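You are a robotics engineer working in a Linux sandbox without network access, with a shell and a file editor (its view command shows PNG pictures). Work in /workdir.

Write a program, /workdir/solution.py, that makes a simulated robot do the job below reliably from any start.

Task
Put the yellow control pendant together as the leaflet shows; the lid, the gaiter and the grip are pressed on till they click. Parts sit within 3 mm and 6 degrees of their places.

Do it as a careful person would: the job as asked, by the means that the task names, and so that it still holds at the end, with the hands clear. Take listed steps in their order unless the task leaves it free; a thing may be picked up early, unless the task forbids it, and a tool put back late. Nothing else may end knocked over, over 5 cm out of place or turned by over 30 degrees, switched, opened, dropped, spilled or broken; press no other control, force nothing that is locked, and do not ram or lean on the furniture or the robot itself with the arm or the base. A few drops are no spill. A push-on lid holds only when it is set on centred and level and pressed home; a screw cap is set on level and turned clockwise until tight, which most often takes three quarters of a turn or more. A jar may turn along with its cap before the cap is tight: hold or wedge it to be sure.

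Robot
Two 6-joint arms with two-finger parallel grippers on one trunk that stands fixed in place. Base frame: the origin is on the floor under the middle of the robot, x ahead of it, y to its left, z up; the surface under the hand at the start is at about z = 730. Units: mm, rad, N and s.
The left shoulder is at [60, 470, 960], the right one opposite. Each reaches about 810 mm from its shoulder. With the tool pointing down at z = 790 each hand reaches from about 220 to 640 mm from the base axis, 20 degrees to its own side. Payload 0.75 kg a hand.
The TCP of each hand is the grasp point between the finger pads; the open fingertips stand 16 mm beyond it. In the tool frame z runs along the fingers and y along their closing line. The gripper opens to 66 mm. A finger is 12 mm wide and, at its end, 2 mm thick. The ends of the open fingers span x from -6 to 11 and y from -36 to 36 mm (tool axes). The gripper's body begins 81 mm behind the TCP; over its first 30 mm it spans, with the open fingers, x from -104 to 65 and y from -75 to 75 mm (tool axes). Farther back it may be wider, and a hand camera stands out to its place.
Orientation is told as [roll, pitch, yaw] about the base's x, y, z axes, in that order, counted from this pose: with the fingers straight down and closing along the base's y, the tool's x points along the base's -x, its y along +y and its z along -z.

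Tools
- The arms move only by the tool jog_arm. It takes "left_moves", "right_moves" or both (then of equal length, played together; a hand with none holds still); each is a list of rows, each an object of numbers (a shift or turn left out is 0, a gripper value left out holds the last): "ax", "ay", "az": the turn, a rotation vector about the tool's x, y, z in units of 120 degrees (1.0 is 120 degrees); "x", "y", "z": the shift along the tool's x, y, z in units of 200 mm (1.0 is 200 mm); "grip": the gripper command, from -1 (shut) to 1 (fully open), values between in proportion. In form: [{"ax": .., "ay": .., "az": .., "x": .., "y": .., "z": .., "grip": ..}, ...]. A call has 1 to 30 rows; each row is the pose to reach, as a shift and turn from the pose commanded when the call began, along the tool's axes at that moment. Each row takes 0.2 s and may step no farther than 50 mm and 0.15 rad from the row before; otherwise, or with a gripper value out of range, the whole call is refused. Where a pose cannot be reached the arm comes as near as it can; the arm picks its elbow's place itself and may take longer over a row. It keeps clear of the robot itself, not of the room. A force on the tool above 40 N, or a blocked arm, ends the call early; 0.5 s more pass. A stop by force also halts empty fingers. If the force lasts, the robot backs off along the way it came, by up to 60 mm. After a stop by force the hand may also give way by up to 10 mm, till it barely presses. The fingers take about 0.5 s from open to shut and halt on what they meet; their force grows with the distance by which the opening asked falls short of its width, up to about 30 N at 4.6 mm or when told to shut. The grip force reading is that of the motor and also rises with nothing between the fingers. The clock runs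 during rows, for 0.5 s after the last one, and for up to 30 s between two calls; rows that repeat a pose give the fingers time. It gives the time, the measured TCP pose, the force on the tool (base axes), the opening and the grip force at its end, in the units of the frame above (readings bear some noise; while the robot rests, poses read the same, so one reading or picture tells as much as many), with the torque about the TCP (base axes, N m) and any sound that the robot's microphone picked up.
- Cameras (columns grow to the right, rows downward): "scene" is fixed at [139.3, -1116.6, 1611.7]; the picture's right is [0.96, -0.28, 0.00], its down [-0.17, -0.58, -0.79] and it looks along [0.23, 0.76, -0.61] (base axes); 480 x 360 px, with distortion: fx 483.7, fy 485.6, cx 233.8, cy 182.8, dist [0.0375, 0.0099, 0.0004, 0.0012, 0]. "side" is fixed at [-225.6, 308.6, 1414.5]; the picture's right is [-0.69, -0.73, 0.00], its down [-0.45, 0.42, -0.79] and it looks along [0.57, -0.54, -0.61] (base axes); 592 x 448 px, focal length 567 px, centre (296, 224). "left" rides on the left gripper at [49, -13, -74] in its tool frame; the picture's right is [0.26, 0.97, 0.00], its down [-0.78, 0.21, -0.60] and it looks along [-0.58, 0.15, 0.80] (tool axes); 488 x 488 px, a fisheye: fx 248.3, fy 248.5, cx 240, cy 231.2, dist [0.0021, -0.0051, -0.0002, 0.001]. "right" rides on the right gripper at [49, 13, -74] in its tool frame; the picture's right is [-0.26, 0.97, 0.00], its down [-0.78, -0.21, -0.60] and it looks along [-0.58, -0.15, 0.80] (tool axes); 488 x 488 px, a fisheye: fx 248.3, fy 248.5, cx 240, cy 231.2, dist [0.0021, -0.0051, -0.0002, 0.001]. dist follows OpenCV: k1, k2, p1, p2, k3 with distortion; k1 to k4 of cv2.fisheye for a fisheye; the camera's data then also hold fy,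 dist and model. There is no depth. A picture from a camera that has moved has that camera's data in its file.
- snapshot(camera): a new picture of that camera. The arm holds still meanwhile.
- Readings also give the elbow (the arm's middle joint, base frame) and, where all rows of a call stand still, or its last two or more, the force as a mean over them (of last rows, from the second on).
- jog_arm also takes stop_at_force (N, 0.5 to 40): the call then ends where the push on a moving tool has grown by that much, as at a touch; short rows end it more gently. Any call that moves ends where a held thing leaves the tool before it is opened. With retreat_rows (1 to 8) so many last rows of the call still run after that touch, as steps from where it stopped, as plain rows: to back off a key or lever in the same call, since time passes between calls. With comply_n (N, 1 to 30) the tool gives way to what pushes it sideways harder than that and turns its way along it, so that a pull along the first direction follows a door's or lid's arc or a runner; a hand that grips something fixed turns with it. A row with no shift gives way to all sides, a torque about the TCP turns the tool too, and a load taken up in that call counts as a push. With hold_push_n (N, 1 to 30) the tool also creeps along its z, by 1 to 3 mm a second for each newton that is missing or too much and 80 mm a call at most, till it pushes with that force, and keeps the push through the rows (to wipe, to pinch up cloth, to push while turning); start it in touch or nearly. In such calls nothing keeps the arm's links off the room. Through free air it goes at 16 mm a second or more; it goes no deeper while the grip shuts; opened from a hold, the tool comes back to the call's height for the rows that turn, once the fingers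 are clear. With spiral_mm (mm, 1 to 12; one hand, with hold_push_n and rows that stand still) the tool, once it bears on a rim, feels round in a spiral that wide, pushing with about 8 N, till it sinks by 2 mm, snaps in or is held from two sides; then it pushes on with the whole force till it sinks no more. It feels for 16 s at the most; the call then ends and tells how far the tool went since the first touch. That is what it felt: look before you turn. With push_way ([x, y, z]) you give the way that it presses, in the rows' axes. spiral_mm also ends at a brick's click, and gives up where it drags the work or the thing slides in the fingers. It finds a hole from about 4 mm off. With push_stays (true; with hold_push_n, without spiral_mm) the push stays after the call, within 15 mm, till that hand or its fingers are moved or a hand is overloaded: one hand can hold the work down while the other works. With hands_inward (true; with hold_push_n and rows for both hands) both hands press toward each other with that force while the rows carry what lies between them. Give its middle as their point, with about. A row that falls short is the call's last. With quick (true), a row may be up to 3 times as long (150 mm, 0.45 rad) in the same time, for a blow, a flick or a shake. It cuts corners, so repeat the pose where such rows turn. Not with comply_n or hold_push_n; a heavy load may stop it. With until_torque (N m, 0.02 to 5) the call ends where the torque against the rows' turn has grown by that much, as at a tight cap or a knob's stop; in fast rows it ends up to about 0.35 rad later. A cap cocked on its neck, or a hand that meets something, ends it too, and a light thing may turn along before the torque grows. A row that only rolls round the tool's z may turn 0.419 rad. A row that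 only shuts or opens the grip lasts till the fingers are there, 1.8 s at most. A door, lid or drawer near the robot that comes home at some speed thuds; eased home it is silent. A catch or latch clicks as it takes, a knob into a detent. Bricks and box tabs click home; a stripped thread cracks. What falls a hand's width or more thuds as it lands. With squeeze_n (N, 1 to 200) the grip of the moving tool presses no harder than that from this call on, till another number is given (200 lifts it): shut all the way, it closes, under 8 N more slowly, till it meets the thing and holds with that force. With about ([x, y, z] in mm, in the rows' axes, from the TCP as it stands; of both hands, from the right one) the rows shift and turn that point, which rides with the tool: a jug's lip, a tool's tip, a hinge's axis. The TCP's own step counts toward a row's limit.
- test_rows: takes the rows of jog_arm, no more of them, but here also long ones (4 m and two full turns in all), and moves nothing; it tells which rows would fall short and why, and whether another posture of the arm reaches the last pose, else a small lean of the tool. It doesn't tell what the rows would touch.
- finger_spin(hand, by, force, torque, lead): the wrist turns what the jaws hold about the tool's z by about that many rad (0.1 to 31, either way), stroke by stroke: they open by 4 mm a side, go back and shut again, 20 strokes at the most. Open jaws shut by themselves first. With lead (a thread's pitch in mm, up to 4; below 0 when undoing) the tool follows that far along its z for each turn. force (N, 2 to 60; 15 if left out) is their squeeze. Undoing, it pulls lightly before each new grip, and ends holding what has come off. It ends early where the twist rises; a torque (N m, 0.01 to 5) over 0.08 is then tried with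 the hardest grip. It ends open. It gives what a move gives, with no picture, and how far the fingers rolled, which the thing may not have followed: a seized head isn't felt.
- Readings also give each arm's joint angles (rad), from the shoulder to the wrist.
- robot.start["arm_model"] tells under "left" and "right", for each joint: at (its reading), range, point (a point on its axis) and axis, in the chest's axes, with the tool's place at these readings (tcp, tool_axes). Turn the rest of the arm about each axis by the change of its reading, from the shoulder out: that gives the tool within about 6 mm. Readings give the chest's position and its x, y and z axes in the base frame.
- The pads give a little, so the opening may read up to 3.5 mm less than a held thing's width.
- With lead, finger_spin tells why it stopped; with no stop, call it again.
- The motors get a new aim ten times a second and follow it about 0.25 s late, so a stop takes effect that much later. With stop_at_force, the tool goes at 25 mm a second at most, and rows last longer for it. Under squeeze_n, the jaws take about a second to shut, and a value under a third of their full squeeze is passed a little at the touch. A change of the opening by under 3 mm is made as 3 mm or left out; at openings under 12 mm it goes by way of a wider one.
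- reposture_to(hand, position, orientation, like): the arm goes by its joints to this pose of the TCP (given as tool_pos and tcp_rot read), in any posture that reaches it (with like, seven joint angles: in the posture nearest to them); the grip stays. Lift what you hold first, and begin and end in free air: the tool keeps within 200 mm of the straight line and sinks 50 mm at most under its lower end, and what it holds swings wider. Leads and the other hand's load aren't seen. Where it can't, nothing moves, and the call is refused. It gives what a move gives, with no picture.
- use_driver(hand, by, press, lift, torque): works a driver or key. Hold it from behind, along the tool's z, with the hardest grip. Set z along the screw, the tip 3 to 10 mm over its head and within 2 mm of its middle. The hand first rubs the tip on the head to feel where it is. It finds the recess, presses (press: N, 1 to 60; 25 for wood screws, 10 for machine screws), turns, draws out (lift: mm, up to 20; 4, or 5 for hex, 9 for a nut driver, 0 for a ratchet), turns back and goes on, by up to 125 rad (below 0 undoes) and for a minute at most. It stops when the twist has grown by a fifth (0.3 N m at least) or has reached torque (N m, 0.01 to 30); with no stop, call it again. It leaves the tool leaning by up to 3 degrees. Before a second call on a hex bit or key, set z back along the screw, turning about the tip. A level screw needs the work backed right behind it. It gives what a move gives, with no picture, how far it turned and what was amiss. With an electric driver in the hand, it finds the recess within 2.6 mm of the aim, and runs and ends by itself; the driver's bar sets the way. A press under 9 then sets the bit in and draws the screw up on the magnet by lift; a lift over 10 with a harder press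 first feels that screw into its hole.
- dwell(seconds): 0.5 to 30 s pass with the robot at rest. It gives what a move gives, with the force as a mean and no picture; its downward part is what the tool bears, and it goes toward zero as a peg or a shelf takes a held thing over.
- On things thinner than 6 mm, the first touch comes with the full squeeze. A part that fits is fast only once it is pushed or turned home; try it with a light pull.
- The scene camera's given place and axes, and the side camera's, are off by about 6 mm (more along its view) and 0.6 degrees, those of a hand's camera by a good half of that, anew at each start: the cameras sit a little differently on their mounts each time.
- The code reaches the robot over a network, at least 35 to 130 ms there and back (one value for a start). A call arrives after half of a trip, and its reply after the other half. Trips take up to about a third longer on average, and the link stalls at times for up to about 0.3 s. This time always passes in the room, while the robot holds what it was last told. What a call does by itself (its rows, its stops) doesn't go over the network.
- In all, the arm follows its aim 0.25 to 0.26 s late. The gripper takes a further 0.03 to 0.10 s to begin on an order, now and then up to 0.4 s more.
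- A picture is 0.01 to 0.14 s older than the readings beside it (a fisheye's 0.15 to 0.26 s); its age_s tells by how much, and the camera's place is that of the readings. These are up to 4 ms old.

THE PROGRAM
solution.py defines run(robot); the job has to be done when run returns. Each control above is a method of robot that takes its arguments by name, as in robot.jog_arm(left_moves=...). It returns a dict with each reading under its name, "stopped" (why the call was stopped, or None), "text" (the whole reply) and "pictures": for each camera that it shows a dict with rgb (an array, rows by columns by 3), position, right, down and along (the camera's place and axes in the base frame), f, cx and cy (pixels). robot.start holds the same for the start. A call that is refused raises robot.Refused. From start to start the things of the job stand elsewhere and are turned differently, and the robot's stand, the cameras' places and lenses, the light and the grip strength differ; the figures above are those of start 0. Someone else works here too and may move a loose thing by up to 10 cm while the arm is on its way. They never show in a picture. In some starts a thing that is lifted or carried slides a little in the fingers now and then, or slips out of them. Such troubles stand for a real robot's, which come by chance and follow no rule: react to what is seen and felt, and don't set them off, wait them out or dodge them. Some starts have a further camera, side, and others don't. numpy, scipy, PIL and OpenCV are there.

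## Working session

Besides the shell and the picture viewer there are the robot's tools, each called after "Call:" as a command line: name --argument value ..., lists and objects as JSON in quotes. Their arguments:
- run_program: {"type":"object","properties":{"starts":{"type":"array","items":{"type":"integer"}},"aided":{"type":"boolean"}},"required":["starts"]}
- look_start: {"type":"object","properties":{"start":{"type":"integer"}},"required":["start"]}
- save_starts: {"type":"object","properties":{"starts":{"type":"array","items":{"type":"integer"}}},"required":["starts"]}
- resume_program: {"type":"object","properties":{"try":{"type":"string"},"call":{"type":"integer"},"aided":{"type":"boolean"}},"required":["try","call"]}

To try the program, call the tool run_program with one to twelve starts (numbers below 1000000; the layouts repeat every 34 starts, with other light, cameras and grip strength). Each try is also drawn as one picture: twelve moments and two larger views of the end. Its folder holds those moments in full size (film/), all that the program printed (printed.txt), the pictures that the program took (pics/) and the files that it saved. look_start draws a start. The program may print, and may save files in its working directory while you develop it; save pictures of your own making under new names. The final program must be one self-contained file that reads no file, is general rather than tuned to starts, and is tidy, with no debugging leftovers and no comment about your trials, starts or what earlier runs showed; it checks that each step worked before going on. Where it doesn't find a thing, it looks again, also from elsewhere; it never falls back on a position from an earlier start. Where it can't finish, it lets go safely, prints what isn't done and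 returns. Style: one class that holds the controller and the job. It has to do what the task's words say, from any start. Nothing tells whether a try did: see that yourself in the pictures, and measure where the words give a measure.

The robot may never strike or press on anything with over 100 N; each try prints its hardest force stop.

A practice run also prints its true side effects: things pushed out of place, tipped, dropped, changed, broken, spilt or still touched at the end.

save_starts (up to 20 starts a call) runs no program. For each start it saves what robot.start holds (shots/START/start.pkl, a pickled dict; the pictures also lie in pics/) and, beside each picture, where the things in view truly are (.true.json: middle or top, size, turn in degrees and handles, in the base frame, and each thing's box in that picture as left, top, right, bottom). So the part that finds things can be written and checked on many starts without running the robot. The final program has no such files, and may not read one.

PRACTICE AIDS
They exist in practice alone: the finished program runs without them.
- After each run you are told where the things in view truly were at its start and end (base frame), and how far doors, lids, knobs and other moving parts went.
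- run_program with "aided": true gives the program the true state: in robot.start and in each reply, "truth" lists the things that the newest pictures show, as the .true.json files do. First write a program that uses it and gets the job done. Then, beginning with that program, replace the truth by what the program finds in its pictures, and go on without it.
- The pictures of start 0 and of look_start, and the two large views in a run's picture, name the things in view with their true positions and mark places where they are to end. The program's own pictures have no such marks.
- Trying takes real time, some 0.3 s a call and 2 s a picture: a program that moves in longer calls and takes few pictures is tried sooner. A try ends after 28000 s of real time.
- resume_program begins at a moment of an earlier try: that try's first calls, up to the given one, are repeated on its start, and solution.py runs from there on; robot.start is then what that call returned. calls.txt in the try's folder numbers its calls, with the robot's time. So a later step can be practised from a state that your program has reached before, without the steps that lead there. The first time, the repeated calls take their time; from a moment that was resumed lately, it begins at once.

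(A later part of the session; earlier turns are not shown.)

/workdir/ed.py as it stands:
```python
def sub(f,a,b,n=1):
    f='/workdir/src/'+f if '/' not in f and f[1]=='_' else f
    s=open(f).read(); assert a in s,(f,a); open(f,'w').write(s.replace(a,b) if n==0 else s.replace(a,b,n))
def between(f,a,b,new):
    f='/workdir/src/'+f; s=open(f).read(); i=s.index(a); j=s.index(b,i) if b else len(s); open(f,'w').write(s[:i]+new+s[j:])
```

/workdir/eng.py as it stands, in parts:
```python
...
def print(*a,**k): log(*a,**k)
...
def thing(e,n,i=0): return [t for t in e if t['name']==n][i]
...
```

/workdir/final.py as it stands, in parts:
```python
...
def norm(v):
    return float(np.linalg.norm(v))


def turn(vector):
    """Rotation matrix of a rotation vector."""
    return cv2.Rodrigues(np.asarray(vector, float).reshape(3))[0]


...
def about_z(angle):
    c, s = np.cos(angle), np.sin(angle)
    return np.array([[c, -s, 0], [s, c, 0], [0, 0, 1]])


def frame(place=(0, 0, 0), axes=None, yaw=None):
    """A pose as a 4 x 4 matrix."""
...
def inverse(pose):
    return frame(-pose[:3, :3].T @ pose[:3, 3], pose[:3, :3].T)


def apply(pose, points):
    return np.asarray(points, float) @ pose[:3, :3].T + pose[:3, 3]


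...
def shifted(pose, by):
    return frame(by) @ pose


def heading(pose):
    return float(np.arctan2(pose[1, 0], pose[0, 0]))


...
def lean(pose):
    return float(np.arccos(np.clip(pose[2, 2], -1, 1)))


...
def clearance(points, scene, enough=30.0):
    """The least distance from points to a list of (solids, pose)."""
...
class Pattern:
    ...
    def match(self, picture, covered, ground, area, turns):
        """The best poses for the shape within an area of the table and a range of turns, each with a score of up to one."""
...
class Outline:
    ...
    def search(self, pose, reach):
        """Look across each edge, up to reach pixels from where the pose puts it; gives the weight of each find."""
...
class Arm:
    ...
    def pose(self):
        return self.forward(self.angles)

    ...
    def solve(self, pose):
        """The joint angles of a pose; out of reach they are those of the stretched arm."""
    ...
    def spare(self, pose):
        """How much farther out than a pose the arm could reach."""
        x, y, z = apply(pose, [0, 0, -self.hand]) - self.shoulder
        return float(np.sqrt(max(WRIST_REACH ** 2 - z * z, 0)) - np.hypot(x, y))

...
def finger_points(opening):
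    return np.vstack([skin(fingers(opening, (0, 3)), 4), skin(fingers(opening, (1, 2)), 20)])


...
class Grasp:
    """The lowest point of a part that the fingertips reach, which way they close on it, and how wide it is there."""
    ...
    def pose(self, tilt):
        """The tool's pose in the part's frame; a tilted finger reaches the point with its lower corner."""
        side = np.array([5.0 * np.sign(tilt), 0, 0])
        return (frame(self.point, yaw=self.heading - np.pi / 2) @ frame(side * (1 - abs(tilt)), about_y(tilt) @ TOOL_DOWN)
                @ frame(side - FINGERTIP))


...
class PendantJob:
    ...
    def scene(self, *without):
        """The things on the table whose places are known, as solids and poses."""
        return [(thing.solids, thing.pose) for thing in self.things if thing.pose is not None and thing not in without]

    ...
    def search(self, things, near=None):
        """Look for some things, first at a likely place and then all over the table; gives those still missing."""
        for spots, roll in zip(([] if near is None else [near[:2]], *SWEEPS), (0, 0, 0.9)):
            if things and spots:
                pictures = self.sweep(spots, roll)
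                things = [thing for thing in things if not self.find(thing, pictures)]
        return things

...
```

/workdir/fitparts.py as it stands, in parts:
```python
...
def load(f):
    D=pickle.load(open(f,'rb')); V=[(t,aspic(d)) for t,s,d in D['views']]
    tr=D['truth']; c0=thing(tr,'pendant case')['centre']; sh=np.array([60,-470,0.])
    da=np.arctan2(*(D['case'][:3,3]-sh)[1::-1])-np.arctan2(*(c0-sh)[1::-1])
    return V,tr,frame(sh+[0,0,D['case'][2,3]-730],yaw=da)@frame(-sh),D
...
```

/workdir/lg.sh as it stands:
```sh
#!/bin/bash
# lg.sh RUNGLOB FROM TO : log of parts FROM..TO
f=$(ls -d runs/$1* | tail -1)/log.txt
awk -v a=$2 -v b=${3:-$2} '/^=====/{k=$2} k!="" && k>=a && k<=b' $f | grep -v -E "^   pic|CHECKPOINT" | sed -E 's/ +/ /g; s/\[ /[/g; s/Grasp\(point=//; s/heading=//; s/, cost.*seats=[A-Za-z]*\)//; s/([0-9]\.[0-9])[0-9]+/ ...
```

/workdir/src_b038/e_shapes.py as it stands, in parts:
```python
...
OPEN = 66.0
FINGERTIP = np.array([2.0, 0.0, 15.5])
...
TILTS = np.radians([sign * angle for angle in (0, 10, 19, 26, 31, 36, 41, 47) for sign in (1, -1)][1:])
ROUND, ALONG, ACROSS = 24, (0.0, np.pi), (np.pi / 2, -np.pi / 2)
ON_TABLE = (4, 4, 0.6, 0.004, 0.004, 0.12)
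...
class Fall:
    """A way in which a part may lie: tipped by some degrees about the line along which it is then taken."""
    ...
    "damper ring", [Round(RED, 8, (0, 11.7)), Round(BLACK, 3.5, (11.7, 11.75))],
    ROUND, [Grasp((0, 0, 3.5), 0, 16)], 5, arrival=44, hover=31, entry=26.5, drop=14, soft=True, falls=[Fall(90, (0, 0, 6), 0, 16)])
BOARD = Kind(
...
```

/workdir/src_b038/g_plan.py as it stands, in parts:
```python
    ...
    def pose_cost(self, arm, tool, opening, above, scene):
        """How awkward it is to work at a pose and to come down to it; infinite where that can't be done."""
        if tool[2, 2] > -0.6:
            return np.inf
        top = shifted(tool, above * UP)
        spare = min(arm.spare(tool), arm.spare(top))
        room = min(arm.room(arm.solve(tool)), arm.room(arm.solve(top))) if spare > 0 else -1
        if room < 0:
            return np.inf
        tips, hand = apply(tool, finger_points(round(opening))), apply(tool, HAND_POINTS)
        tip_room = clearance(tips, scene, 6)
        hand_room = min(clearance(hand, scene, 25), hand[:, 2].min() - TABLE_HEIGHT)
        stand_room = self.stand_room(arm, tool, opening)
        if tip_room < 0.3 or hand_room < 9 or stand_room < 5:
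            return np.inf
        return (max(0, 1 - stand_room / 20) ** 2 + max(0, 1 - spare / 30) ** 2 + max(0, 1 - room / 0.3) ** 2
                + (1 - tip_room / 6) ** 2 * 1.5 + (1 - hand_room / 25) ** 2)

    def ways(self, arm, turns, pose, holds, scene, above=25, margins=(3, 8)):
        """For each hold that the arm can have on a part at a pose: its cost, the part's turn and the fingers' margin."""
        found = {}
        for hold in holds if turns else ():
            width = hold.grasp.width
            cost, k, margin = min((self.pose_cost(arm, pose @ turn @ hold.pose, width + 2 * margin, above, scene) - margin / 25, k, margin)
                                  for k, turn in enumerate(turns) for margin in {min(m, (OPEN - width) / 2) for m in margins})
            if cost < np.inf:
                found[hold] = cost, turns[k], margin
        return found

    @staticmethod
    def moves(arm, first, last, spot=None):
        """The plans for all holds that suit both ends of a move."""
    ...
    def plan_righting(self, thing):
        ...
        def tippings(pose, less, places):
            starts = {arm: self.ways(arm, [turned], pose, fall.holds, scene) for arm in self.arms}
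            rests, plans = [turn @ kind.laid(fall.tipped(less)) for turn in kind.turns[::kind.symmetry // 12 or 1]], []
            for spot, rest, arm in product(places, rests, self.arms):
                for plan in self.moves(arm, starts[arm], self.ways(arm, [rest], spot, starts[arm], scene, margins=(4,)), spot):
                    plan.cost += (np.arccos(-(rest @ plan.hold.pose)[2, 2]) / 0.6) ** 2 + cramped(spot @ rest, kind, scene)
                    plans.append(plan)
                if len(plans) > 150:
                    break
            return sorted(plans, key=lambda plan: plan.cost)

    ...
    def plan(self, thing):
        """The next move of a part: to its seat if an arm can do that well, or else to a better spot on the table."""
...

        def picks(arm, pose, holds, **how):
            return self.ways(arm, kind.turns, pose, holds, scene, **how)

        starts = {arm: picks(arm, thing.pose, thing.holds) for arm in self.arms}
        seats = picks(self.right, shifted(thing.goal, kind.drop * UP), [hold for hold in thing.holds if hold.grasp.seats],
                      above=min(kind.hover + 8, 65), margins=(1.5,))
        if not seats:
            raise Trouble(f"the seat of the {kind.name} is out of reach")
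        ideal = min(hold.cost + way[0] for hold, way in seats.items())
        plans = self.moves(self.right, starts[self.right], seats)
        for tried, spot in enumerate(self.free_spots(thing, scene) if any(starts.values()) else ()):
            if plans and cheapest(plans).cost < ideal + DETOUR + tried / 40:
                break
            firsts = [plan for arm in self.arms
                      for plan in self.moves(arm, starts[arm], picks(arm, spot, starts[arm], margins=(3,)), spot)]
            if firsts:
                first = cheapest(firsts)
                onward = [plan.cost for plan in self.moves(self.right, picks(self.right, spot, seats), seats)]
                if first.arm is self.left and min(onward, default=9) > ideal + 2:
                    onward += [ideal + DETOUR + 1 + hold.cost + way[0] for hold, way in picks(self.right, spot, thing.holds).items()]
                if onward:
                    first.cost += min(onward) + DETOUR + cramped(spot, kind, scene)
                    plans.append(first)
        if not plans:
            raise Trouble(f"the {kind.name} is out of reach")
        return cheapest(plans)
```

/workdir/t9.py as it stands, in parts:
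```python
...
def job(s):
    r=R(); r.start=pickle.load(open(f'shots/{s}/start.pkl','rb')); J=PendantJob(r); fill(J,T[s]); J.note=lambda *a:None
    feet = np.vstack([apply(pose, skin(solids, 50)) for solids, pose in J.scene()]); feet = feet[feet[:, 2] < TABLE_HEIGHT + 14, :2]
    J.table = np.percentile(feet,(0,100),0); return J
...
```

```bash
cd /workdir && cp -r src src_b038 && python build.py && echo "## 130" && ./lg.sh 038_start130 5 | grep -v -E "travel|step|down" | tail -22 && echo "## 131" && grep -n -B6 -A6 "STOP" runs/038_start131/log.txt | cut -c1-150
```

```text
unused arg outer_edges eye
unused local travel room
unused local find_fingers agreement
1869 lines; >130: 13 >140: [918]
## 130
===== 5 keypad cpu 42
[501.9] PLAN keypad right -0.3 (12, 0, 15.5), 1.5, width=16 0.0 None
[508.6] locate keypad 0.6 0.6 [-0.8 0.6 0.6 -0.9 -0.1 -0.8 ]
[522.1] at grasp [0.3 0.3 -0.4] [0.1 0. 0.9]
[524.3] closed 14.4 15.3 [0.5 1.1 -1.7] [-0.0 -0.3 1.6 ]
[525.7] load 0.8 True [0.9 0.1 -0.7 -0.0 -26.1 -10.1] 14.4
[534.5] load 0.3 False [-0.1 -0.0 0.0 -0.7 -2.6 -6.9] 14.4
[534.5] locate case 0.5 0.5 [0.4 -0.6 -0.0 2.1 0.7 -3.3]
[541.1] load 0.2 False None 14.4
[541.1] locate case 0.6 0.6 [0.0 0.4 0.5 0.6 -0.9 -1.3]
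[544.8] lined up [-0.1 -0.1 6.1] [-3.5 0.3 -0.8]
[551.8] load 0.3 False [-0.7 -0.2 0.5 -1.2 20.9 4.8] 14.4
[551.8] end [0.0 0.4 -0.3]
[557.6] locate case 0.6 0.6 [-0.2 -0.1 -0.5 3.4 1.6 1.0]
[557.6] SEAT keypad 1 0.2 [-0.6 -0.8 0.0 6.8 -3.2 -2.7] 1.2 TRUE [-0.4 0.1 0.3] yaw -1 tilt 0 at [370.0, -184.0, 774.0]
[566.6] locate case 0.7 0.7 [0.2 0.4 -0.1 -1.9 -2.1 3.1]
[566.6] TROUBLE the keypad is not seen in its seat TRUE [-0.4 0.1 0.3] yaw -1 tilt 0 at [370.0, -184.0, 774.0]
[583.9] examine keypad 0.4 err [-3. 4. -0.] yaw 1 tilt 1/0
[588.8] locate case 0.7 0.7 [-1.1 0.2 0.0 -2.3 -0.3 -4.1]
[588.8] SEAT keypad 1 0.6 [0.0 -0.3 0.0 -0.3 2.0 -0.3 ] 0.4 TRUE [-0.4 0.1 0.3] yaw -1 tilt 0 at [370.0, -184.0, 774.0]
[599.0] locate case 0.8 0.8 [1.0 -0.4 -0.0 -1.4 0.2 3.2]
## 131
560-[986.2] wiggle 2 [-1.47  3.22  3.62] [-1.   1.8  3.3] 13.0
561-[987.2] step 0.7 [-1.34  3.04  3.62] [-0.5  0.5  4.2] 13.0 [-34.23 -10.28 -13.49]
562-[990.1] press 12 [ 0.   -0.07 -0.07] [-1.97 -2.89  3.98] [ 0.2  1.1 15.9] 13.0
563-[991.8] press 20 [-0.   -0.15 -0.14] [-5.   -2.97  4.9 ] [-0.2  1.1 24.3] 13.0
564-[993.5] press 26 [-0.1  -0.25 -0.14] [-5.   -2.96  4.89] [-1.6  0.2 26. ] 13.0
565-[995.1] press 31 [-0.1  -0.34 -0.12] [-5.89 -4.05  1.87] [-0.4  1.5 32. ] 13.0
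566:   STOP 540 stopped in row 5 (right hand): the force on the tool passed its limit at 41 N (the readings are from after the stop); the commanded po
567-[997.3] press 36 [-0.3  -0.05 -0.14] [-4.95 -3.02  1.88] [ 0.3 -0.3  1.2] 13.0
568-   pic 98 call 541
569-[997.3] load 0.949 True [  0.21  -1.81   0.31 -22.13  -1.53  -0.77] 13.0
570-[997.3] end [-0.23  1.47  3.71]
571-   pic 99 call 551
572-[1017.4] load 0.9 True [-0.01 -0.09  0.28  0.72 -0.53 -0.17] 13.0
```

```bash
cd /workdir && ./lg.sh 038_start132 6 | grep -v -E "travel|step" | head -90
```

```text
===== 6 gasket cpu 53
[670.8] PLAN gasket right 1.6 (70, 0, 0.5), 1.5, width=54 10.2 None
[679.9] locate gasket 0.9 0.9 [-2.1 -1.1 -1.2 -4.5 5.8 -8.5]
[700.1] at grasp [-2.7 -3.2 1.7] [-2.1 -2.7 0.1]
[701.1] at grasp [-2.5 -2.9 -0.8] [-2.1 -2.4 0.3]
[705.1] closed 25.6 8.1 [-2.6 -2.3 -1.3] [-1.3 -1.9 0.9]
[706.4] load 0.9 True [-0.2 1.2 1.1 -2.6 15.7 -15.5] 25.6
[714.6] load 0.8 True [-0.2 0.1 -0.4 -2.6 -10.4 -8.3] 25.6
[714.6] locate case 0.5 0.5 [-0.1 0.3 0.3 2.0 -1.2 -4.8]
[714.6] TROUBLE the gasket has slid too far in the fingers TRUE [-2. -4. 69.4] yaw 0 tilt 1 at [416.0, -158.0, 845.0]
[719.5] load 0.9 True [-0.0 -0.3 -1.3 -1.8 -16.2 -1.2] 25.6
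[733.6] aside [-0.0 -0.2 4.8] [-2.5 -7.1 9.3]
 MOVED pendant lid [263.0, 2.0, 738.0] -84.0 0 -> [250.0, -2.0, 738.0] -90.0 0
 MOVED lid gasket [276.0, -131.0, 756.0] 61.0 1 -> [271.0, -129.0, 738.0] 61.0 14
[740.1] suspect gasket 0.7 0.9 err [0. -4. -7.] yaw -0 tilt 0/14
[755.4] examine gasket 0.8 err [-0. -4. 0.] yaw -1 tilt 13/14
[755.4] PLAN gasket right 0.5 (0, 0, 0.5), 1.5, width=54 13.1 None
[765.9] locate gasket 0.9 0.9 [0.1 0.2 0.8 1.0 -0.2 -2.4]
[774.1] at grasp [0.1 -1.1 1.7] [-2.4 -5.5 8.4]
[779.1] closed 25.4 9.1 [1.4 0.6 1.2] [-0.8 -1.3 1.0]
[780.5] load 0.9 True [2.3 0.2 -0.6 1.8 -24.3 0.2] 25.4
[783.6] load 0.8 True [1.2 0. 0.1 0.3 2.3 -0.1] 25.4
[783.6] locate case 0.6 0.6 [-0.1 -0.1 0.1 -1.4 -1.6 1.5]
[793.9] load 0.8 True [0.2 0.0 0.0 1.0 -0.0 -0.4] 25.4
[793.9] locate case 0.6 0.6 [0.2 0.2 0.0 1.8 -1.4 -0.1]
[809.1] lined up [-0.2 -1.1 70.8] [5.1 3.9 4.4]
 STOP 440 stopped in row 5 (right hand): the held thing left the tool; the commanded pose is now the measured one
 WIDTH 440 right 25.4 -> 14.0 0.0 t 811.1
[811.1] SLIP gasket [418.8 -166.3 830.2]
[811.1] TROUBLE the gasket slipped out of the fingers TRUE [3. 1. 74.4] yaw 0 tilt 6 at [421.0, -163.0, 850.0]
 WIDTH 441 right 14.0 -> 0.0 5.8 t 816.9
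 MOVED lid gasket [421.0, -163.0, 850.0] 90.0 6 -> [406.0, -165.0, 778.0] 87.0 1
[823.1] examine gasket 0.7 err [-0. -5. -2.] yaw -1 tilt 11/1
[823.1] PLAN gasket right 0.9 (0, 0, 0.5), 1.5, width=54 11.1 None
[837.8] locate gasket 0.7 0.7 [1.2 -0.3 4.4 11.7 -13.7 1.1]
[846.9] at grasp [-0.3 -0.7 -1.2] [1.3 -0.8 0.7]
[851.7] BAD GRASP 7
[854.7] TROUBLE the fingers got no good hold of the gasket TRUE [5. -14. 2.4] yaw -3 tilt 1 at [406.0, -165.0, 778.0]
[854.7] PLAN gasket right 0.5 (0, 0, 0.5), -1.5, width=54 10.5 None
 MOVED lid gasket [406.0, -165.0, 778.0] 87.0 1 -> [420.0, -168.0, 780.0] 79.0 0
[858.9] locate gasket 0.1 0.7 [-38.0 -4.1 -31.8 173.5 45.1 -118.4]
[858.9] PLAN gasket right 1.4 (35, 0, 0.5), 1.5, width=54 10.5 None
[869.5] locate gasket 0.4 0.4 [3.9 1.8 11.5 1.5 -14.3 2.0]
[869.5] PLAN gasket right 1.4 (70, 0, 0.5), -1.5, width=54 0.4 None
[875.1] locate gasket 0.2 0.2 [-0.9 -0.4 1.5 1.7 2.9 -5.9]
[879.6] suspect gasket 0.7 0.7 err [1. -5. -4.] yaw -1 tilt 5/0
[894.8] examine gasket 0.7 err [-0. -5. -1.] yaw -0 tilt 1/0
[894.8] PLAN gasket right 0.7 (0, 0, 0.5), -1.5, width=54 1.8 None
[909.6] locate gasket 0.8 0.8 [0.9 -0.2 1.1 20.4 -0.3 2.3]
[920.3] at grasp [0.0 0.1 0.3] [0.7 -0.6 0.4]
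[922.3] closed 53.5 8.5 [-1.1 -0.4 -3.1 ] [-0.6 -0.3 1.8]
[923.5] load 0.9 True [-0.3 -0.3 0.2 -0.9 -15.5 3.5 ] 53.5
[924.8] load 0.8 True [-0.6 0.0 0.0 -1.5 -5.2 0.1] 53.5
[924.8] locate case 0.4 0.4 [0.3 -0.0 -0.2 8.2 -2.9 3.5]
[944.2] wiggle 1 [0.6 0.2 4.0] [-0.3 0.4 1.2] 53.5
[946.1] load 0.7 True [-0.5 0.1 -0.4 -2.0 4.9 -1.6] 53.5
[952.5] wiggle 2 [0.5 -0.1 3.5] [-1.3 -0.9 5.3] 53.5
[952.5] load 0.8 True [-0.6 0.1 -0.3 -1.2 -0.9 -0.1] 53.5
[958.8] wiggle 3 [0.7 -0.7 2.3] [-0.3 -1. 4.4] 53.5
[959.8] load 0.7 True [-1.2 0.0 0.2 -1.2 3.8 -4.6] 53.5
[966.1] wiggle 4 [0.8 -1.1 2.5] [0.8 -1.5 3.9] 53.5
[967.1] load 0.7 True [-0.9 0.3 -0.5 -3.2 21.8 -6.4] 53.5
[973.5] wiggle 5 [0.4 -0.9 1.6 ] [1.6 -2.6 6. ] 53.5
[973.5] load 0.7 True [-1.0 -0.0 0.0 -2.1 18.2 1.4] 53.5
[973.5] end [0.4 -1.9 1.6]
[979.5] locate case 0.6 0.6 [-0.4 0.5 0.8 -3.6 3.8 -6.1]
[979.5] SEAT gasket 1 0.9 [-0.1 0.2 -0.3 8.2 -2.8 1.5] 0.5 TRUE [-0. 1. 0.4] yaw 0 tilt 0 at [421.0, -160.0, 776.0]
[984.0] locate case 0.6 0.6 [0.7 -0.3 -0.5 -2.2 0.3 -0.3]
[991.1] locate case 0.7 0.7 [-0.9 -0.2 0.6 -3.4 5.4 7.4]
[991.1] SEAT gasket 3 0.9 [-0.2 0.3 -0.0 -3.3 4.2 0.7] 0.5 TRUE [0. 1. 0.4] yaw 0 tilt 0 at [421.0, -160.0, 776.0]
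```

```bash
cd /workdir && ./lg.sh 038_start131 8 | grep -v -E "travel" | sed -n '1,60p' | cut -c1-110 | awk 'NR<14 || NR%2==0 || !/step/'; grep -h "MOVED" runs/03[1358]_*/log.txt | wc -l; python - <<'E'
import glob,re,numpy as np
for f in sorted(glob.glob('/workdir/runs/03[1358]_*/log.txt')):
    part='-'; t=0
    for l in open(f):
        if l.startswith('====='): part=l.split(' ',2)[2].split(' cpu')[0]
        m=re.match(r'\[([\d.]+)\]',l)
        if m: t=m.group(1)
        if 'MOVED' in l:
            m=re.match(r'\s*MOVED (.*?) (\[.*?\]) (\S+) (\S+) -> (\[.*?\]) (\S+) (\S+)',l); a,b=np.array(eval(m.group(2))),np.array(eval(m.group(5)))
            if abs(a[2]-b[2])<2 and np.linalg.norm(a-b)>7: print(f[14:26],t,'during',part,'|',m.group(1),a[:2],'by',b[:2]-a[:2],'yaw',float(m.group(6))-float(m.group(3)))
E
```

```text
===== 8 gaiter cpu 69
[905.2] PLAN gaiter right -0.2 (0, 0, 30.3), 0, width=14 0.0 None
[913.7] locate gaiter 0.9 0.9 [0.4 0.3 0.5 -0.1 0.1 0.0]
[922.3] at grasp [-0.3 0.8 0.1] [-0.1 0.5 1.1]
[924.1] closed 13.3 14.2 [-0.4 1.4 -0.8] [-0.0 -0.4 1.5]
[925.5] load 0.9 True [0.0 0.1 0.2 7.3 0.2 0.1] 13.3
[928.6] load 0.9 True [0.0 0.0 0.1 -4.7 0.4 0.1] 13.3
[928.6] locate case 0.6 0.6 [1.4 -0.1 0.7 -1.6 1.1 2.0]
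[938.9] load 0.8 True [0.0 -0.0 0.0 -0.7 0.5 0.1 ] 13.3
[938.9] locate case 0.6 0.6 [0.1 0.0 0.4 -0.3 0.3 -1.2]
[954.5] lined up [1.2 -0.4 53.6] [-1.8 4.4 -1.1]
[955.7] down 40 [0.3 1.6 41.5] [0. 0.6 0.8] 13.3
[956.9] down 32 [-1.1 0.5 32.8] [0.4 0.8 0.4] 13.3
[958.0] down 26 [-1.7 0.2 25.9 ] [-0.2 0. 1.5] 13.3
[960.0] step 0 [0.7 0.7 22.9] [0.1 0.4 2.4] 13.3 [1.6 10.8 -2.0]
[962.1] step 1.1 [0.3 0.6 22.8] [0.6 0.7 2. ] 13.3 [4.3 9.7 -5. ]
[964.2] step 1.1 [-0.8 0.0 21.7] [-0.4 1.9 3.1] 13.3 [6.4 7.4 -5.1]
[971.4] wiggle 1 [0.2 0.7 19.3] [-0.2 0.6 2.7] 13.3
[973.5] step 1.1 [0.3 1.0 18.2] [0.2 1.9 2. ] 13.3 [13.7 17.3 -13.3]
[975.6] step 3 [0.5 1.7 14.2 ] [-0.4 3.4 2.1] 13.3 [12.2 15.5 -11.6]
[977.7] step 3 [-0.0 1.6 8.1] [-0.1 2.7 2.1] 13.3 [10.1 12.2 -10.2]
[979.8] step 1.1 [0.0 1.9 5.8] [0.3 1.1 4.5] 13.3 [9.2 14.0 -10.4]
[979.8] load 0.9 True [0.4 3.0 -0.0 46.6 -2.8 1.0] 13.3
 WIDTH 533 right 13.3 -> 13.0 13.6 t 986.2
[986.2] wiggle 2 [-1.4 3.2 3.6] [-1. 1.8 3.3] 13.0
[987.2] step 0.7 [-1.3 3.0 3.6] [-0.5 0.5 4.2] 13.0 [-34.2 -10.2 -13.4]
[990.1] press 12 [0. -0.0 -0.0] [-1.9 -2.8 3.9] [0.2 1.1 15.9] 13.0
[991.8] press 20 [-0. -0.1 -0.1] [-5. -2.9 4.9 ] [-0.2 1.1 24.3] 13.0
[993.5] press 26 [-0.1 -0.2 -0.1] [-5. -2.9 4.8] [-1.6 0.2 26. ] 13.0
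[995.1] press 31 [-0.1 -0.3 -0.1] [-5.8 -4.0 1.8] [-0.4 1.5 32. ] 13.0
 STOP 540 stopped in row 5 (right hand): the force on the tool passed its limit at 41 N (the readings are from
[997.3] press 36 [-0.3 -0.0 -0.1] [-4.9 -3.0 1.8] [0.3 -0.3 1.2] 13.0
[997.3] load 0.9 True [0.2 -1.8 0.3 -22.1 -1.5 -0.7] 13.0
[997.3] end [-0.2 1.4 3.7]
[1017.4] load 0.9 True [-0.0 -0.0 0.2 0.7 -0.5 -0.1] 13.0
[1017.4] locate case 0.6 0.6 [0.6 0. -0.3 -0.9 -0.0 1.4]
[1030.4] lined up [-0.2 -0.1 55.8] [0.0 0.0 -5.1]
[1031.7] down 40 [0.1 0.3 40.7] [0.3 -0.2 0.6] 13.0
[1032.9] down 32 [0.7 1.0 30.9] [0.9 0.7 0.4] 13.0
[1034.0] down 26 [-0.4 0.8 25.8] [0.3 1.6 1.9] 13.0
[1036.0] step 0 [-0.7 0.9 25.4] [0.4 0.4 2. ] 13.0 [-3.6 0.3 2.0]
[1038.1] step 0 [-0.3 0.8 25.3] [2.1 1.9 2.4] 13.0 [3.1 6.7 -0.9]
[1040.2] step 0 [-1.6 0.3 25.1] [-0.5 1.6 2.6] 13.0 [10.7 9.1 -4.9]
[1042.5] step 0 [1.4 -0.0 25.3] [-0.3 1.7 2.3] 13.0 [11.1 20.2 -9.2]
[1049.7] wiggle 1 [-1.4 -0.1 24.2] [-1.4 1.6 2. ] 13.0
[1051.8] step 1.1 [2.1 0.1 23.7] [0. 2.2 2.2] 13.0 [10.5 23.3 -3.4]
149
035_start118 1050.1 during gaiter | stick gaiter [ 605. -349.] by [-52.  11.] yaw 1.0
035_start118 1063.6 during gaiter | stick gaiter [ 553. -338.] by [-44.   9.] yaw -4.0
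035_start120 950.7 during gaiter | stick gaiter [ 604. -291.] by [19. 54.] yaw -3.0
038_start132 120.4 during slot grommet | pendant lid [238.  62.] by [ 21. -55.] yaw 1.0
038_start132 736.7 during gasket | pendant lid [263.   2.] by [-13.  -4.] yaw -6.0
038_start133 84.2 during slot grommet | slot grommet [ 321. -154.] by [-40. -20.] yaw 355.0
038_start133 104.3 during slot grommet | slot grommet [ 281. -174.] by [-20.  -9.] yaw -7.0
```

```bash
cd /workdir && cat > t28.py <<'E'
from t9 import *
J=job(13)
for t in J.things:
    if t.pose is not None: print(t.kind.name,t.pose[:3,3],round(np.degrees(heading(t.pose))))
for p in J.parts[:2]: p.pose=p.goal
p=[q for q in J.parts[2:4] if q.pose[0,3]>590][0]; scene=J.scene(p)
for arm in J.arms:
  best=[]
  for h in p.holds:
    for tn in p.kind.turns:
        tool=p.pose@tn@h.pose; top=shifted(tool,25*UP); sp=min(arm.spare(tool),arm.spare(top))
        if sp<=0: continue
        room=min(arm.room(arm.solve(tool)),arm.room(arm.solve(top)))
        tips,hand=apply(tool,finger_points(22)),apply(tool,HAND_POINTS)
        best.append((min(clearance(tips,scene,6)+8,clearance(hand,scene,25),hand[:,2].min()-730),sp,room,np.degrees(np.arccos(-tool[2,2])),np.degrees(heading(tool)),clearance(tips,scene,6),clearance(hand,scene,25),hand[:,2].min()-730))
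  for b in sorted(best)[::-1][:6]: print(arm.side,np.round(b,2))
E
python t28.py
```

```text
case [ 520. -110.  730.] -90
lid [327.  -9. 730.] -92
board rest [523. 142. 730.] -90
joystick board [452. 125. 742.] -92
gasket [561. 142. 742.] -90
gaiter [ 408. -423.  730.] 1
grip [397. -20. 730.] 17
collar [ 395. -203.  730.] -10
keypad [ 592. -310.  730.] -4
slot grommet [ 578. -262.  730.] -165
slot grommet [ 333. -163.  730.] -18
damper ring [599. -24. 730.] 25
damper ring [ 399. -289.  730.] 44
right [ 8.15  3.63 -0.07 36.   10.    0.15 13.75 36.18]
right [ 7.26  4.51 -0.04 31.   25.   -0.74 10.66 49.11]
right [ 5.64 14.21 -0.01 41.   10.   -2.36  9.66 23.  ]
right [ 5.44 18.39  0.03 36.   25.   -2.56  6.27 36.18]
right [ 5.44 25.11  0.02 47.   10.   -2.56  5.44  6.99]
right [   2.89    1.38   -0.07   31.   -155.      0.81    2.89   45.72]
left [ 11.     3.32  -0.09  41.   -50.     4.65  11.    23.  ]
left [  9.88   0.61  -0.11  41.   130.     1.88  13.92  29.12]
left [  6.07   0.6   -0.11  41.   145.    -1.93  10.78  29.12]
left [  3.56  14.88  -0.03  47.   130.     2.06   3.56  18.76]
left [  3.56  14.86  -0.03  47.   145.    -2.81   3.56  18.76]
left [  3.56   1.95  -0.12  47.   115.     3.4    3.56  18.76]
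```

```bash
cd /workdir && cat > t29.py <<'E'
from t9 import *
from scipy.optimize import minimize
J=job(13)
p=[q for q in J.parts[2:4] if q.pose[0,3]>590][0]; scene=J.scene(p); P=p.pose[:3,3]
def ev(arm,x,sgn):
    hd,tilt,roll,z=x
    g=Grasp((0,0,z),hd,16); T=g.pose(sgn*tilt); ax=np.cross(about_z(hd)[:,0],UP)
    tool=frame(P)@frame((0,0,z),turn(ax*roll))@frame((0,0,-z))@T; top=shifted(tool,20*UP)
    sp=min(arm.spare(tool),arm.spare(top)); room=min(arm.room(arm.solve(tool)),arm.room(arm.solve(top)))
    tips,hand=apply(tool,finger_points(22)),apply(tool,HAND_POINTS)
    return sp,room,clearance(tips,scene,8),min(clearance(hand,scene,25),hand[:,2].min()-730),tips[:,2].min()-730
rng=np.random.default_rng(0)
for arm in J.arms:
 for rmax,zmax in((0,3.5),(0,6.5),(.3,6.5)):
  for sgn in(1,-1):
    best=[]
    def f(x):
        y=[x[0],x[1],np.clip(x[2],-rmax,rmax),zmax]; sp,room,t,h,lo=ev(arm,y,sgn); return -min(sp/2,room*150+1,t,h-6,lo+1),y
    for hd in np.arange(0,6.28,.5):
        for tl in(.6,.75): best.append((f([hd,tl,0])[0],[hd,tl,0]))
    best.sort(key=lambda b:b[0]); out=[]
    for _,x in best[:3]:
        r=minimize(lambda x:f(x)[0],x,method='Nelder-Mead',options=dict(maxfev=150,initial_simplex=np.vstack([x,x+np.diag([.15,.06,.1])]))); out.append((r.fun,f(r.x)[1]))
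    v,y=min(out,key=lambda b:b[0]); print(arm.side,rmax,zmax,sgn,'%.1f'%-v,np.degrees(y[:3]),np.round(ev(arm,y,sgn),2))
print(J.right.crank, pickle.load(open('shots/13/start.pkl','rb'))['arm_model']['right']['range'])
E
python t29.py
```

```text
right 0 3.5 1 -1.2 [287.46  39.54   0.  ] [20.57  0.03 -1.21  6.54  1.59]
right 0 3.5 -1 -1.9 [122.69  31.99   0.  ] [ 7.52 -0.02 -0.03  4.11  3.3 ]
right 0 6.5 1 0.0 [302.17  31.31   0.  ] [ 8.75 -0.01  0.02  7.7   4.94]
right 0 6.5 -1 -1.5 [122.29  31.83   0.  ] [ 7.13 -0.02  0.98  4.51  6.3 ]
right 0.3 6.5 1 3.9 [293.21  31.16  -9.24] [13.15  0.02  3.88  9.9   2.88]
right 0.3 6.5 -1 0.4 [119.1   31.84   4.59] [ 9.03 -0.    2.64  6.43  5.29]
left 0 3.5 1 -2.4 [235.41  47.19   0.  ] [17.38 -0.02 -2.42  3.58  1.3 ]
left 0 3.5 -1 -2.2 [47.48 46.87  0.  ] [16.24 -0.02 -2.17  3.79  2.88]
left 0 6.5 1 -3.3 [231.51  44.47   0.  ] [13.1  -0.03  1.9   2.66  4.4 ]
left 0 6.5 -1 -0.4 [44.95 47.58  0.  ] [17.99 -0.01 -0.45  5.55  5.86]
left 0.3 6.5 1 -2.8 [233.65  47.16  -4.48] [16.7  -0.02 -2.61  3.16  3.29]
left 0.3 6.5 -1 -0.1 [40.44 47.34  6.57] [18.49 -0.01 -0.13  5.87  4.42]
0.19604671665068005 [[-3.05433, 3.05433], [-1.81514, 1.22173], [0.0, 0.0], [0.03491, 3.10669], [-3.05433, 3.05433], [-1.8326, 2.19911], [-3.05433, 3.05433]]
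```

```bash
cd /workdir && python - <<'E'
from ed import *
between('g_plan.py',"    def ways(self","    @staticmethod\n    def moves",'''    def ways(self, arm, turns, pose, holds, scene, above=25, margins=(3, 8), skews=SKEWS[:1]):
        """For each hold that the arm can have on a part at a pose: its cost, the part's turn and the fingers' margin."""
        found = {}
        for hold in holds:
            width, skewed = hold.grasp.width, [turn @ hold.pose @ skew @ inverse(hold.pose) for turn in turns for skew in skews]
            options = [(self.pose_cost(arm, pose @ turn @ hold.pose, width + 2 * margin, above, scene) - margin / 25, turn, margin)
                       for turn in skewed for margin in {min(margin, (OPEN - width) / 2) for margin in margins}]
            best = min(options, key=lambda option: option[0])
            if best[0] < np.inf:
                found[hold] = best
        return found

    def picks(self, turns, pose, holds, scene):
        """The ways in which each arm can take a part; only if there are none may the hand come at it askew."""
        starts = {arm: self.ways(arm, turns, pose, holds, scene) for arm in self.arms}
        if any(starts.values()):
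            return starts
        return {arm: self.ways(arm, turns, pose, holds, scene, 15, (3,), SKEWS) for arm in self.arms}

''')
sub('g_plan.py',"            starts = {arm: self.ways(arm, [turned], pose, fall.holds, scene) for arm in self.arms}\n","            starts = self.picks([turned], pose, fall.holds, scene)\n")
sub('g_plan.py','''        def picks(arm, pose, holds, **how):
            return self.ways(arm, kind.turns, pose, holds, scene, **how)

        starts = {arm: picks(arm, thing.pose, thing.holds) for arm in self.arms}
        seats = picks(self.right, shifted(thing.goal, kind.drop * UP), [hold for hold in thing.holds if hold.grasp.seats],
                      above=min(kind.hover + 8, 65), margins=(1.5,))
''','''        def ways(arm, pose, holds, **how):
            return self.ways(arm, kind.turns, pose, holds, scene, **how)

        starts = self.picks(kind.turns, thing.pose, thing.holds, scene)
        seats = ways(self.right, shifted(thing.goal, kind.drop * UP), [hold for hold in thing.holds if hold.grasp.seats],
                     above=min(kind.hover + 8, 65), margins=(1.5,))
''')
sub('g_plan.py',"picks(arm, spot, starts[arm], margins=(3,))","ways(arm, spot, starts[arm], margins=(3,))")
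sub('g_plan.py',"picks(self.right, spot, seats)","ways(self.right, spot, seats)")
sub('g_plan.py',"picks(self.right, spot, thing.holds)","ways(self.right, spot, thing.holds)")
sub('g_plan.py',"hand_room < 9","hand_room < 6")
sub('e_shapes.py',"ROUND, [Grasp((0, 0, 3.5), 0, 16)], 5, arrival=44, hover=31, entry=26.5, drop=14, soft=True, falls=[Fall(90, (0, 0, 6), 0, 16)])",
 "ROUND, [Grasp((0, 0, 3.5), 0, 16), Grasp((0, 0, 7), 0, 16, 1.0, False)], 5,\n    arrival=44, hover=31, entry=26.5, drop=14, soft=True, falls=[Fall(90, (0, 0, 6), 0, 16)])")
sub('e_shapes.py',"ROUND, ALONG, ACROSS =","""# Small turns of the hand about its fingertips, which a part follows as the fingers shut.
SKEWS = [frame(FINGERTIP, turn([x, 0, z])) @ frame(-FINGERTIP) for x in (0, 0.1, -0.1, 0.2, -0.2) for z in (0, 0.1, -0.1, 0.2, -0.2)]
ROUND, ALONG, ACROSS =""")
E
cat > t30.py <<'E'
from t9 import *
J=job(13); rng=np.random.default_rng(0)
p=[q for q in J.parts[2:4] if q.pose[0,3]>590][0]
for o in (-.05,-.03,-.015,0,.02):
    J.right.offsets[1]=o; J.left.offsets[1]=o; t0=time.time()
    try:
        pl=J.plan(p); tl=p.pose@pl.first_turn@pl.hold.pose; print(o,pl.arm.side,pl.cost,pl.hold.grasp.point,np.degrees(np.arccos(-tl[2,2])),np.degrees(lean(pl.first_turn)),pl.arm.spare(tl),pl.arm.room(pl.arm.solve(tl)),'%.0fs'%(time.time()-t0))
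    except Trouble as e: print(o,e,'%.0fs'%(time.time()-t0))
E
python t30.py; grep -h "calib" runs/038*/log.txt | awk 'NR%9==0' | cut -c1-110
```

```text
-0.05 right 5.210140424582807 (0, 0, 7) 36.95238805695937 11.365800754951069 25.589371828001504 0.02199178159577153 51s
-0.03 right 4.21310830140934 (0, 0, 7) 33.91095108664338 15.7212246192835 16.878898733336882 0.00710463307656739 45s
-0.015 right 2.681796455362155 (0, 0, 3.5) 33.91095108664338 15.7212246192835 16.617458957155577 0.014524318682269222 21s
0 right 2.560138084034971 (0, 0, 3.5) 33.91095108664338 15.7212246192835 16.617458957155577 0.029524318682269124 20s
0.02 right 2.4134824778209456 (0, 0, 3.5) 33.91095108664338 15.7212246192835 16.617458957155577 0.04952431868226914 21s
[61.9] calib [ 0.58 -0.12  0.29 -0.2  -0.53 -4.54] [-1.16  0.05  0.38  3.96  0.45 -0.28] [ 517.64 -105.6   729
[63.6] calib [ 1.34  0.03  0.02 -2.05 -2.01 -1.09] [ 0.19 -0.83  1.   -0.26 -0.99  2.26] [503.42 -91.58 729.39
[62.7] calib [ 1.2   0.12  0.26 -0.6  -1.28  2.08] [-0.89 -0.17  0.24  3.16  1.03 -4.35] [ 368.14 -207.1   730
[62.7] calib [ 0.82  0.3  -0.13 -2.31 -1.25 -2.79] [ 0.74  0.22 -0.44 -2.48 -0.66 -0.16] [ 419.4  -119.89  730
[60.6] calib [-0.57 -0.45  0.88  0.08 -0.17 -1.86] [-0.97  0.74 -1.74  1.07 -0.39 -0.2 ] [ 420.09 -164.31  729
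[63.8] calib [-1.25 -0.31  0.25  2.86  0.31 -1.85] [-1.38  1.42 -1.93  3.87  1.31 -2.5 ] [447.65 -99.99 730.22
```

```bash
cd /workdir && python - <<'E'
import glob,re,numpy as np
from collections import defaultdict
out=defaultdict(list)
for f in sorted(glob.glob('/workdir/runs/03[1358]_*/log.txt')):
    part='-'; last=None; on=False; snap=False; wig=0
    for l in open(f):
        if l.startswith('====='): part=l.split(' ',2)[2].split(' cpu')[0]; wig=0
        if part not in('lid','gaiter','grip'): continue
        if 'lined up' in l: snap=False; on=False; force=0; wig=0
        m=re.search(r'(step \S+|wiggle \d+) \[(.*?)\]',l)
        if m: last=np.array(m.group(2).split(),float); wig+='wiggle' in l
        if 'SOUND' in l and 'snap' in l: snap=True
        m=re.search(r'\] press (\d+)',l)
        if m: force=int(m.group(1))
        m=re.search(r'\] end \[(.*?)\]',l)
        if m: out[part].append('%s:%.1f/%.1f w%d F%d%s>%.1f'%(f[23:26],np.hypot(*last[:2]),last[2],wig,force,'' if snap else ' NO',float(m.group(1).split()[2])))
for k,v in out.items(): print(k,' | '.join(v))
E
```

```text
lid 106:0.6/3.7 w1 F41 NO>3.9 | 106:0.3/3.5 w0 F36 NO>3.5 | 106:0.8/2.7 w1 F41 NO>2.4 | 106:0.4/3.4 w1 F41 NO>2.6 | 106:0.5/-1.2 w0 F41 NO>-3.0 | 106:0.2/2.1 w7 F41 NO>3.4 | 106:1.3/3.8 w6 F41 NO>4.9 | 109:2.4/2.7 w1 F20>0.4 | 110:0.7/2.5 w0 F20>0.6 | 111:0.5/2.3 w0 F20>0.7 | 112:0.7/3.3 w1 F12>2.4 | 113:1.2/2.7 w0 F12>1.2 | 114:0.7/1.1 w0 F12>-0.3 | 116:1.6/3.9 w0 F12>2.3 | 117:0.6/2.9 w0 F20>1.3 | 118:0.4/3.5 w0 F26>1.8 | 120:1.3/1.9 w1 F20>0.5 | 121:0.6/0.5 w0 F12>-0.3 | 123:0.5/2.9 w0 F20>1.5 | 128:0.7/1.6 w0 F12>0.5 | 129:1.0/3.0 w0 F20>1.6 | 130:0.2/2.4 w0 F20>1.4 | 131:0.0/2.9 w0 F36>1.9 | 132:1.4/3.8 w0 F41>1.3 | 133:0.7/2.8 w0 F12>0.2
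gaiter 109:1.1/0.2 w0 F20>-0.7 | 110:2.7/2.2 w1 F20>1.1 | 111:0.9/1.4 w0 F12>0.5 | 112:1.3/1.7 w0 F20>1.2 | 116:1.5/2.5 w0 F20>0.5 | 117:1.5/2.0 w0 F20>1.0 | 118:0.9/1.5 w0 F20>6.0 | 121:1.7/2.1 w1 F12>-0.1 | 123:1.6/2.3 w0 F12>0.7 | 128:1.9/2.4 w0 F20>1.5 | 129:4.5/3.5 w1 F26>0.2 | 130:1.2/2.5 w0 F20>0.9 | 131:3.3/3.6 w2 F36 NO>3.7 | 131:2.2/3.5 w8 F26>1.4 | 132:1.2/-1.5 w0 F20>1.1 | 133:0.9/1.3 w0 F20>0.3
grip 109:0.5/-0.1 w0 F20>-1.5 | 110:0.8/-0.6 w1 F20>-1.4 | 111:1.1/-0.2 w1 F12>-1.8 | 112:1.0/-0.3 w1 F20>-1.4 | 117:1.1/-0.5 w0 F20>-1.6 | 118:0.1/-0.3 w0 F26>-1.4 | 121:2.3/0.8 w0 F20>0.2 | 123:0.3/3.2 w1 F20>-1.6 | 128:0.6/-0.5 w2 F20>-1.5 | 129:0.7/-0.5 w1 F20>-2.0 | 130:0.5/0.1 w0 F20>-1.2 | 131:0.8/-0.7 w1 F20>-2.0 | 132:0.6/1.0 w0 F20>0.0 | 133:1.6/-0.6 w3 F12>-1.4
```

```bash
cd /workdir && for s in 131 132; do ./lg.sh 038_start$s 7 | grep -E "PLAN|press|eased|SOUND|STOP|end|lined" | tail -12 | cut -c1-120; done; ./lg.sh 038_start131 8 | sed -n '/1030.4/,$p' | grep -E "wiggle|load|press|SOUND" | cut -c1-90 | head -24
```

```text
[838.1] PLAN lid right 0.5 (0, 0, 6.3), -1.5, width=54 0.0 None
[881.8] lined up [0.0 0.0 15.0] [-4.2 5.4 -3.8]
[891.9] press 12 [-0.0 -0.2 -0.2] [2.0 -3.7 -5.2] [0.1 -1.3 16. ] 53.3
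[893.6] press 20 [0.0 -0.4 -0.3] [1.1 -4.7 -5.2] [0. 0.5 23.5] 53.3
[895.2] press 26 [0.0 -0.4 -0.3] [1.1 -4.7 -5.2] [2.5 0. 27.1] 53.3
[896.9] press 31 [0.0 -0.5 -0.4] [1.1 -4.7 -5.2] [2.2 0.4 34.6] 53.3
 SOUND 482 heard: snap
[898.5] press 36 [0.0 -0.7 -3.9] [-0.0 -2.8 -5.4] [4.9 4.3 33.4] 53.6
[899.9] eased [-0.1 -0.5 -4.0] [-0.6 0.3 -0.4]
[899.9] end [0.0 -0.4 1.8]
[1046.2] PLAN lid right 0.5 (0, 0, 6.3), -1.5, width=54 0 None
 MOVED pendant lid [299.0, -19.0, 761.0] 106.0 1 -> [301.0, -19.0, 738.0] 105.0 0
[1088.0] lined up [0.3 -0.2 12.9] [2.4 -0.4 9.3]
[1104.5] press 12 [-0.3 0. -0.3] [0.0 -0. 0. ] [0.6 4.2 12. ] 53.5
[1106.1] press 20 [-0.4 -0.3 -2.1] [1.0 0.0 0.0] [3.3 4.4 19.5] 53.5
[1107.7] press 26 [-0.4 -0.3 -2.3] [1.1 -2.0 -0.9] [2.8 4.8 25.9] 53.5
[1109.3] press 31 [-0.4 -0.3 -2.4] [1.0 -0. -0.9] [2.3 3.7 26.4] 53.5
[1110.8] press 36 [-0.4 -0.4 -2.5] [3.0 0.0 -1. ] [1.3 3.9 30.9] 53.5
 SOUND 584 heard: snap
[1112.4] press 41 [-0.2 -0.1 -3.3] [5.1 -1.8 -0.9] [4. 8. 30.2] 53.5
[1113.9] eased [-0.4 -0.1 -3.0] [-0.6 2.6 -1.8]
[1113.9] end [-0.1 1.4 1.2]
[1049.7] wiggle 1 [-1.4 -0.1 24.2] [-1.4 1.6 2. ] 13.0
[1054.9] load 0.9 True [-0.0 0.1 0.1 3.0 -0.5 -0.2] 13.0
[1061.4] wiggle 2 [-4.1 0.3 19.2] [-1.4 2.2 2. ] 13.0
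[1071.8] load 0.9 True [0.0 0.1 0.0 1.0 -0.1 -0.0] 12.6
[1078.2] wiggle 3 [-1.0 1.3 4.8] [0. 2.1 4.8] 12.6
[1078.2] load 0.9 True [-0.0 0.3 0.0 6.8 0.5 -0.0] 12.6
[1084.7] wiggle 4 [-1.9 1.3 4.9] [-1.5 2.3 6.5] 12.6
[1084.7] load 0.9 True [-0.0 -0.2 0.0 -2.9 0.3 0.0] 12.6
[1091.1] wiggle 5 [-1.4 1.3 4.9 ] [0. 3. 8.1] 12.6
[1091.1] load 0.9 True [-0.2 0.0 0.1 4.4 1.4 0.0] 12.6
[1097.5] wiggle 6 [-1.7 0.6 5.1] [-0.4 2.6 6.6] 12.2
[1097.5] load 0.9 True [0.2 0.4 -0.1 4.9 -1.5 -0.1] 12.2
[1103.9] wiggle 7 [-1.4 1.8 4.7] [-0.7 1.6 5.9] 12.2
[1103.9] load 0.9 True [0.0 -0.0 -0.0 -3.2 -0.1 -0.0] 12.2
[1110.3] wiggle 8 [-0.2 2.0 3.4] [4.3 4.8 3.4] 12.2
[1114.2] press 12 [-0.2 -0.1 -0.9] [-1.0 0.9 -3.1] [4.3 5.3 11.9] 12.2
[1115.9] press 20 [0.1 -0.0 -1.4] [-3.1 2.8 -3.2] [3.7 6.2 19.3] 12.2
 SOUND 603 heard: snap
[1117.5] press 26 [0.8 0.8 -2.2] [-7.2 5.6 -3.2] [7.8 8.9 21.9] 12.2
[1119.0] load 0.9 True [-0.4 0.0 0.2 -0.0 3.0 0.5] 12.2
```

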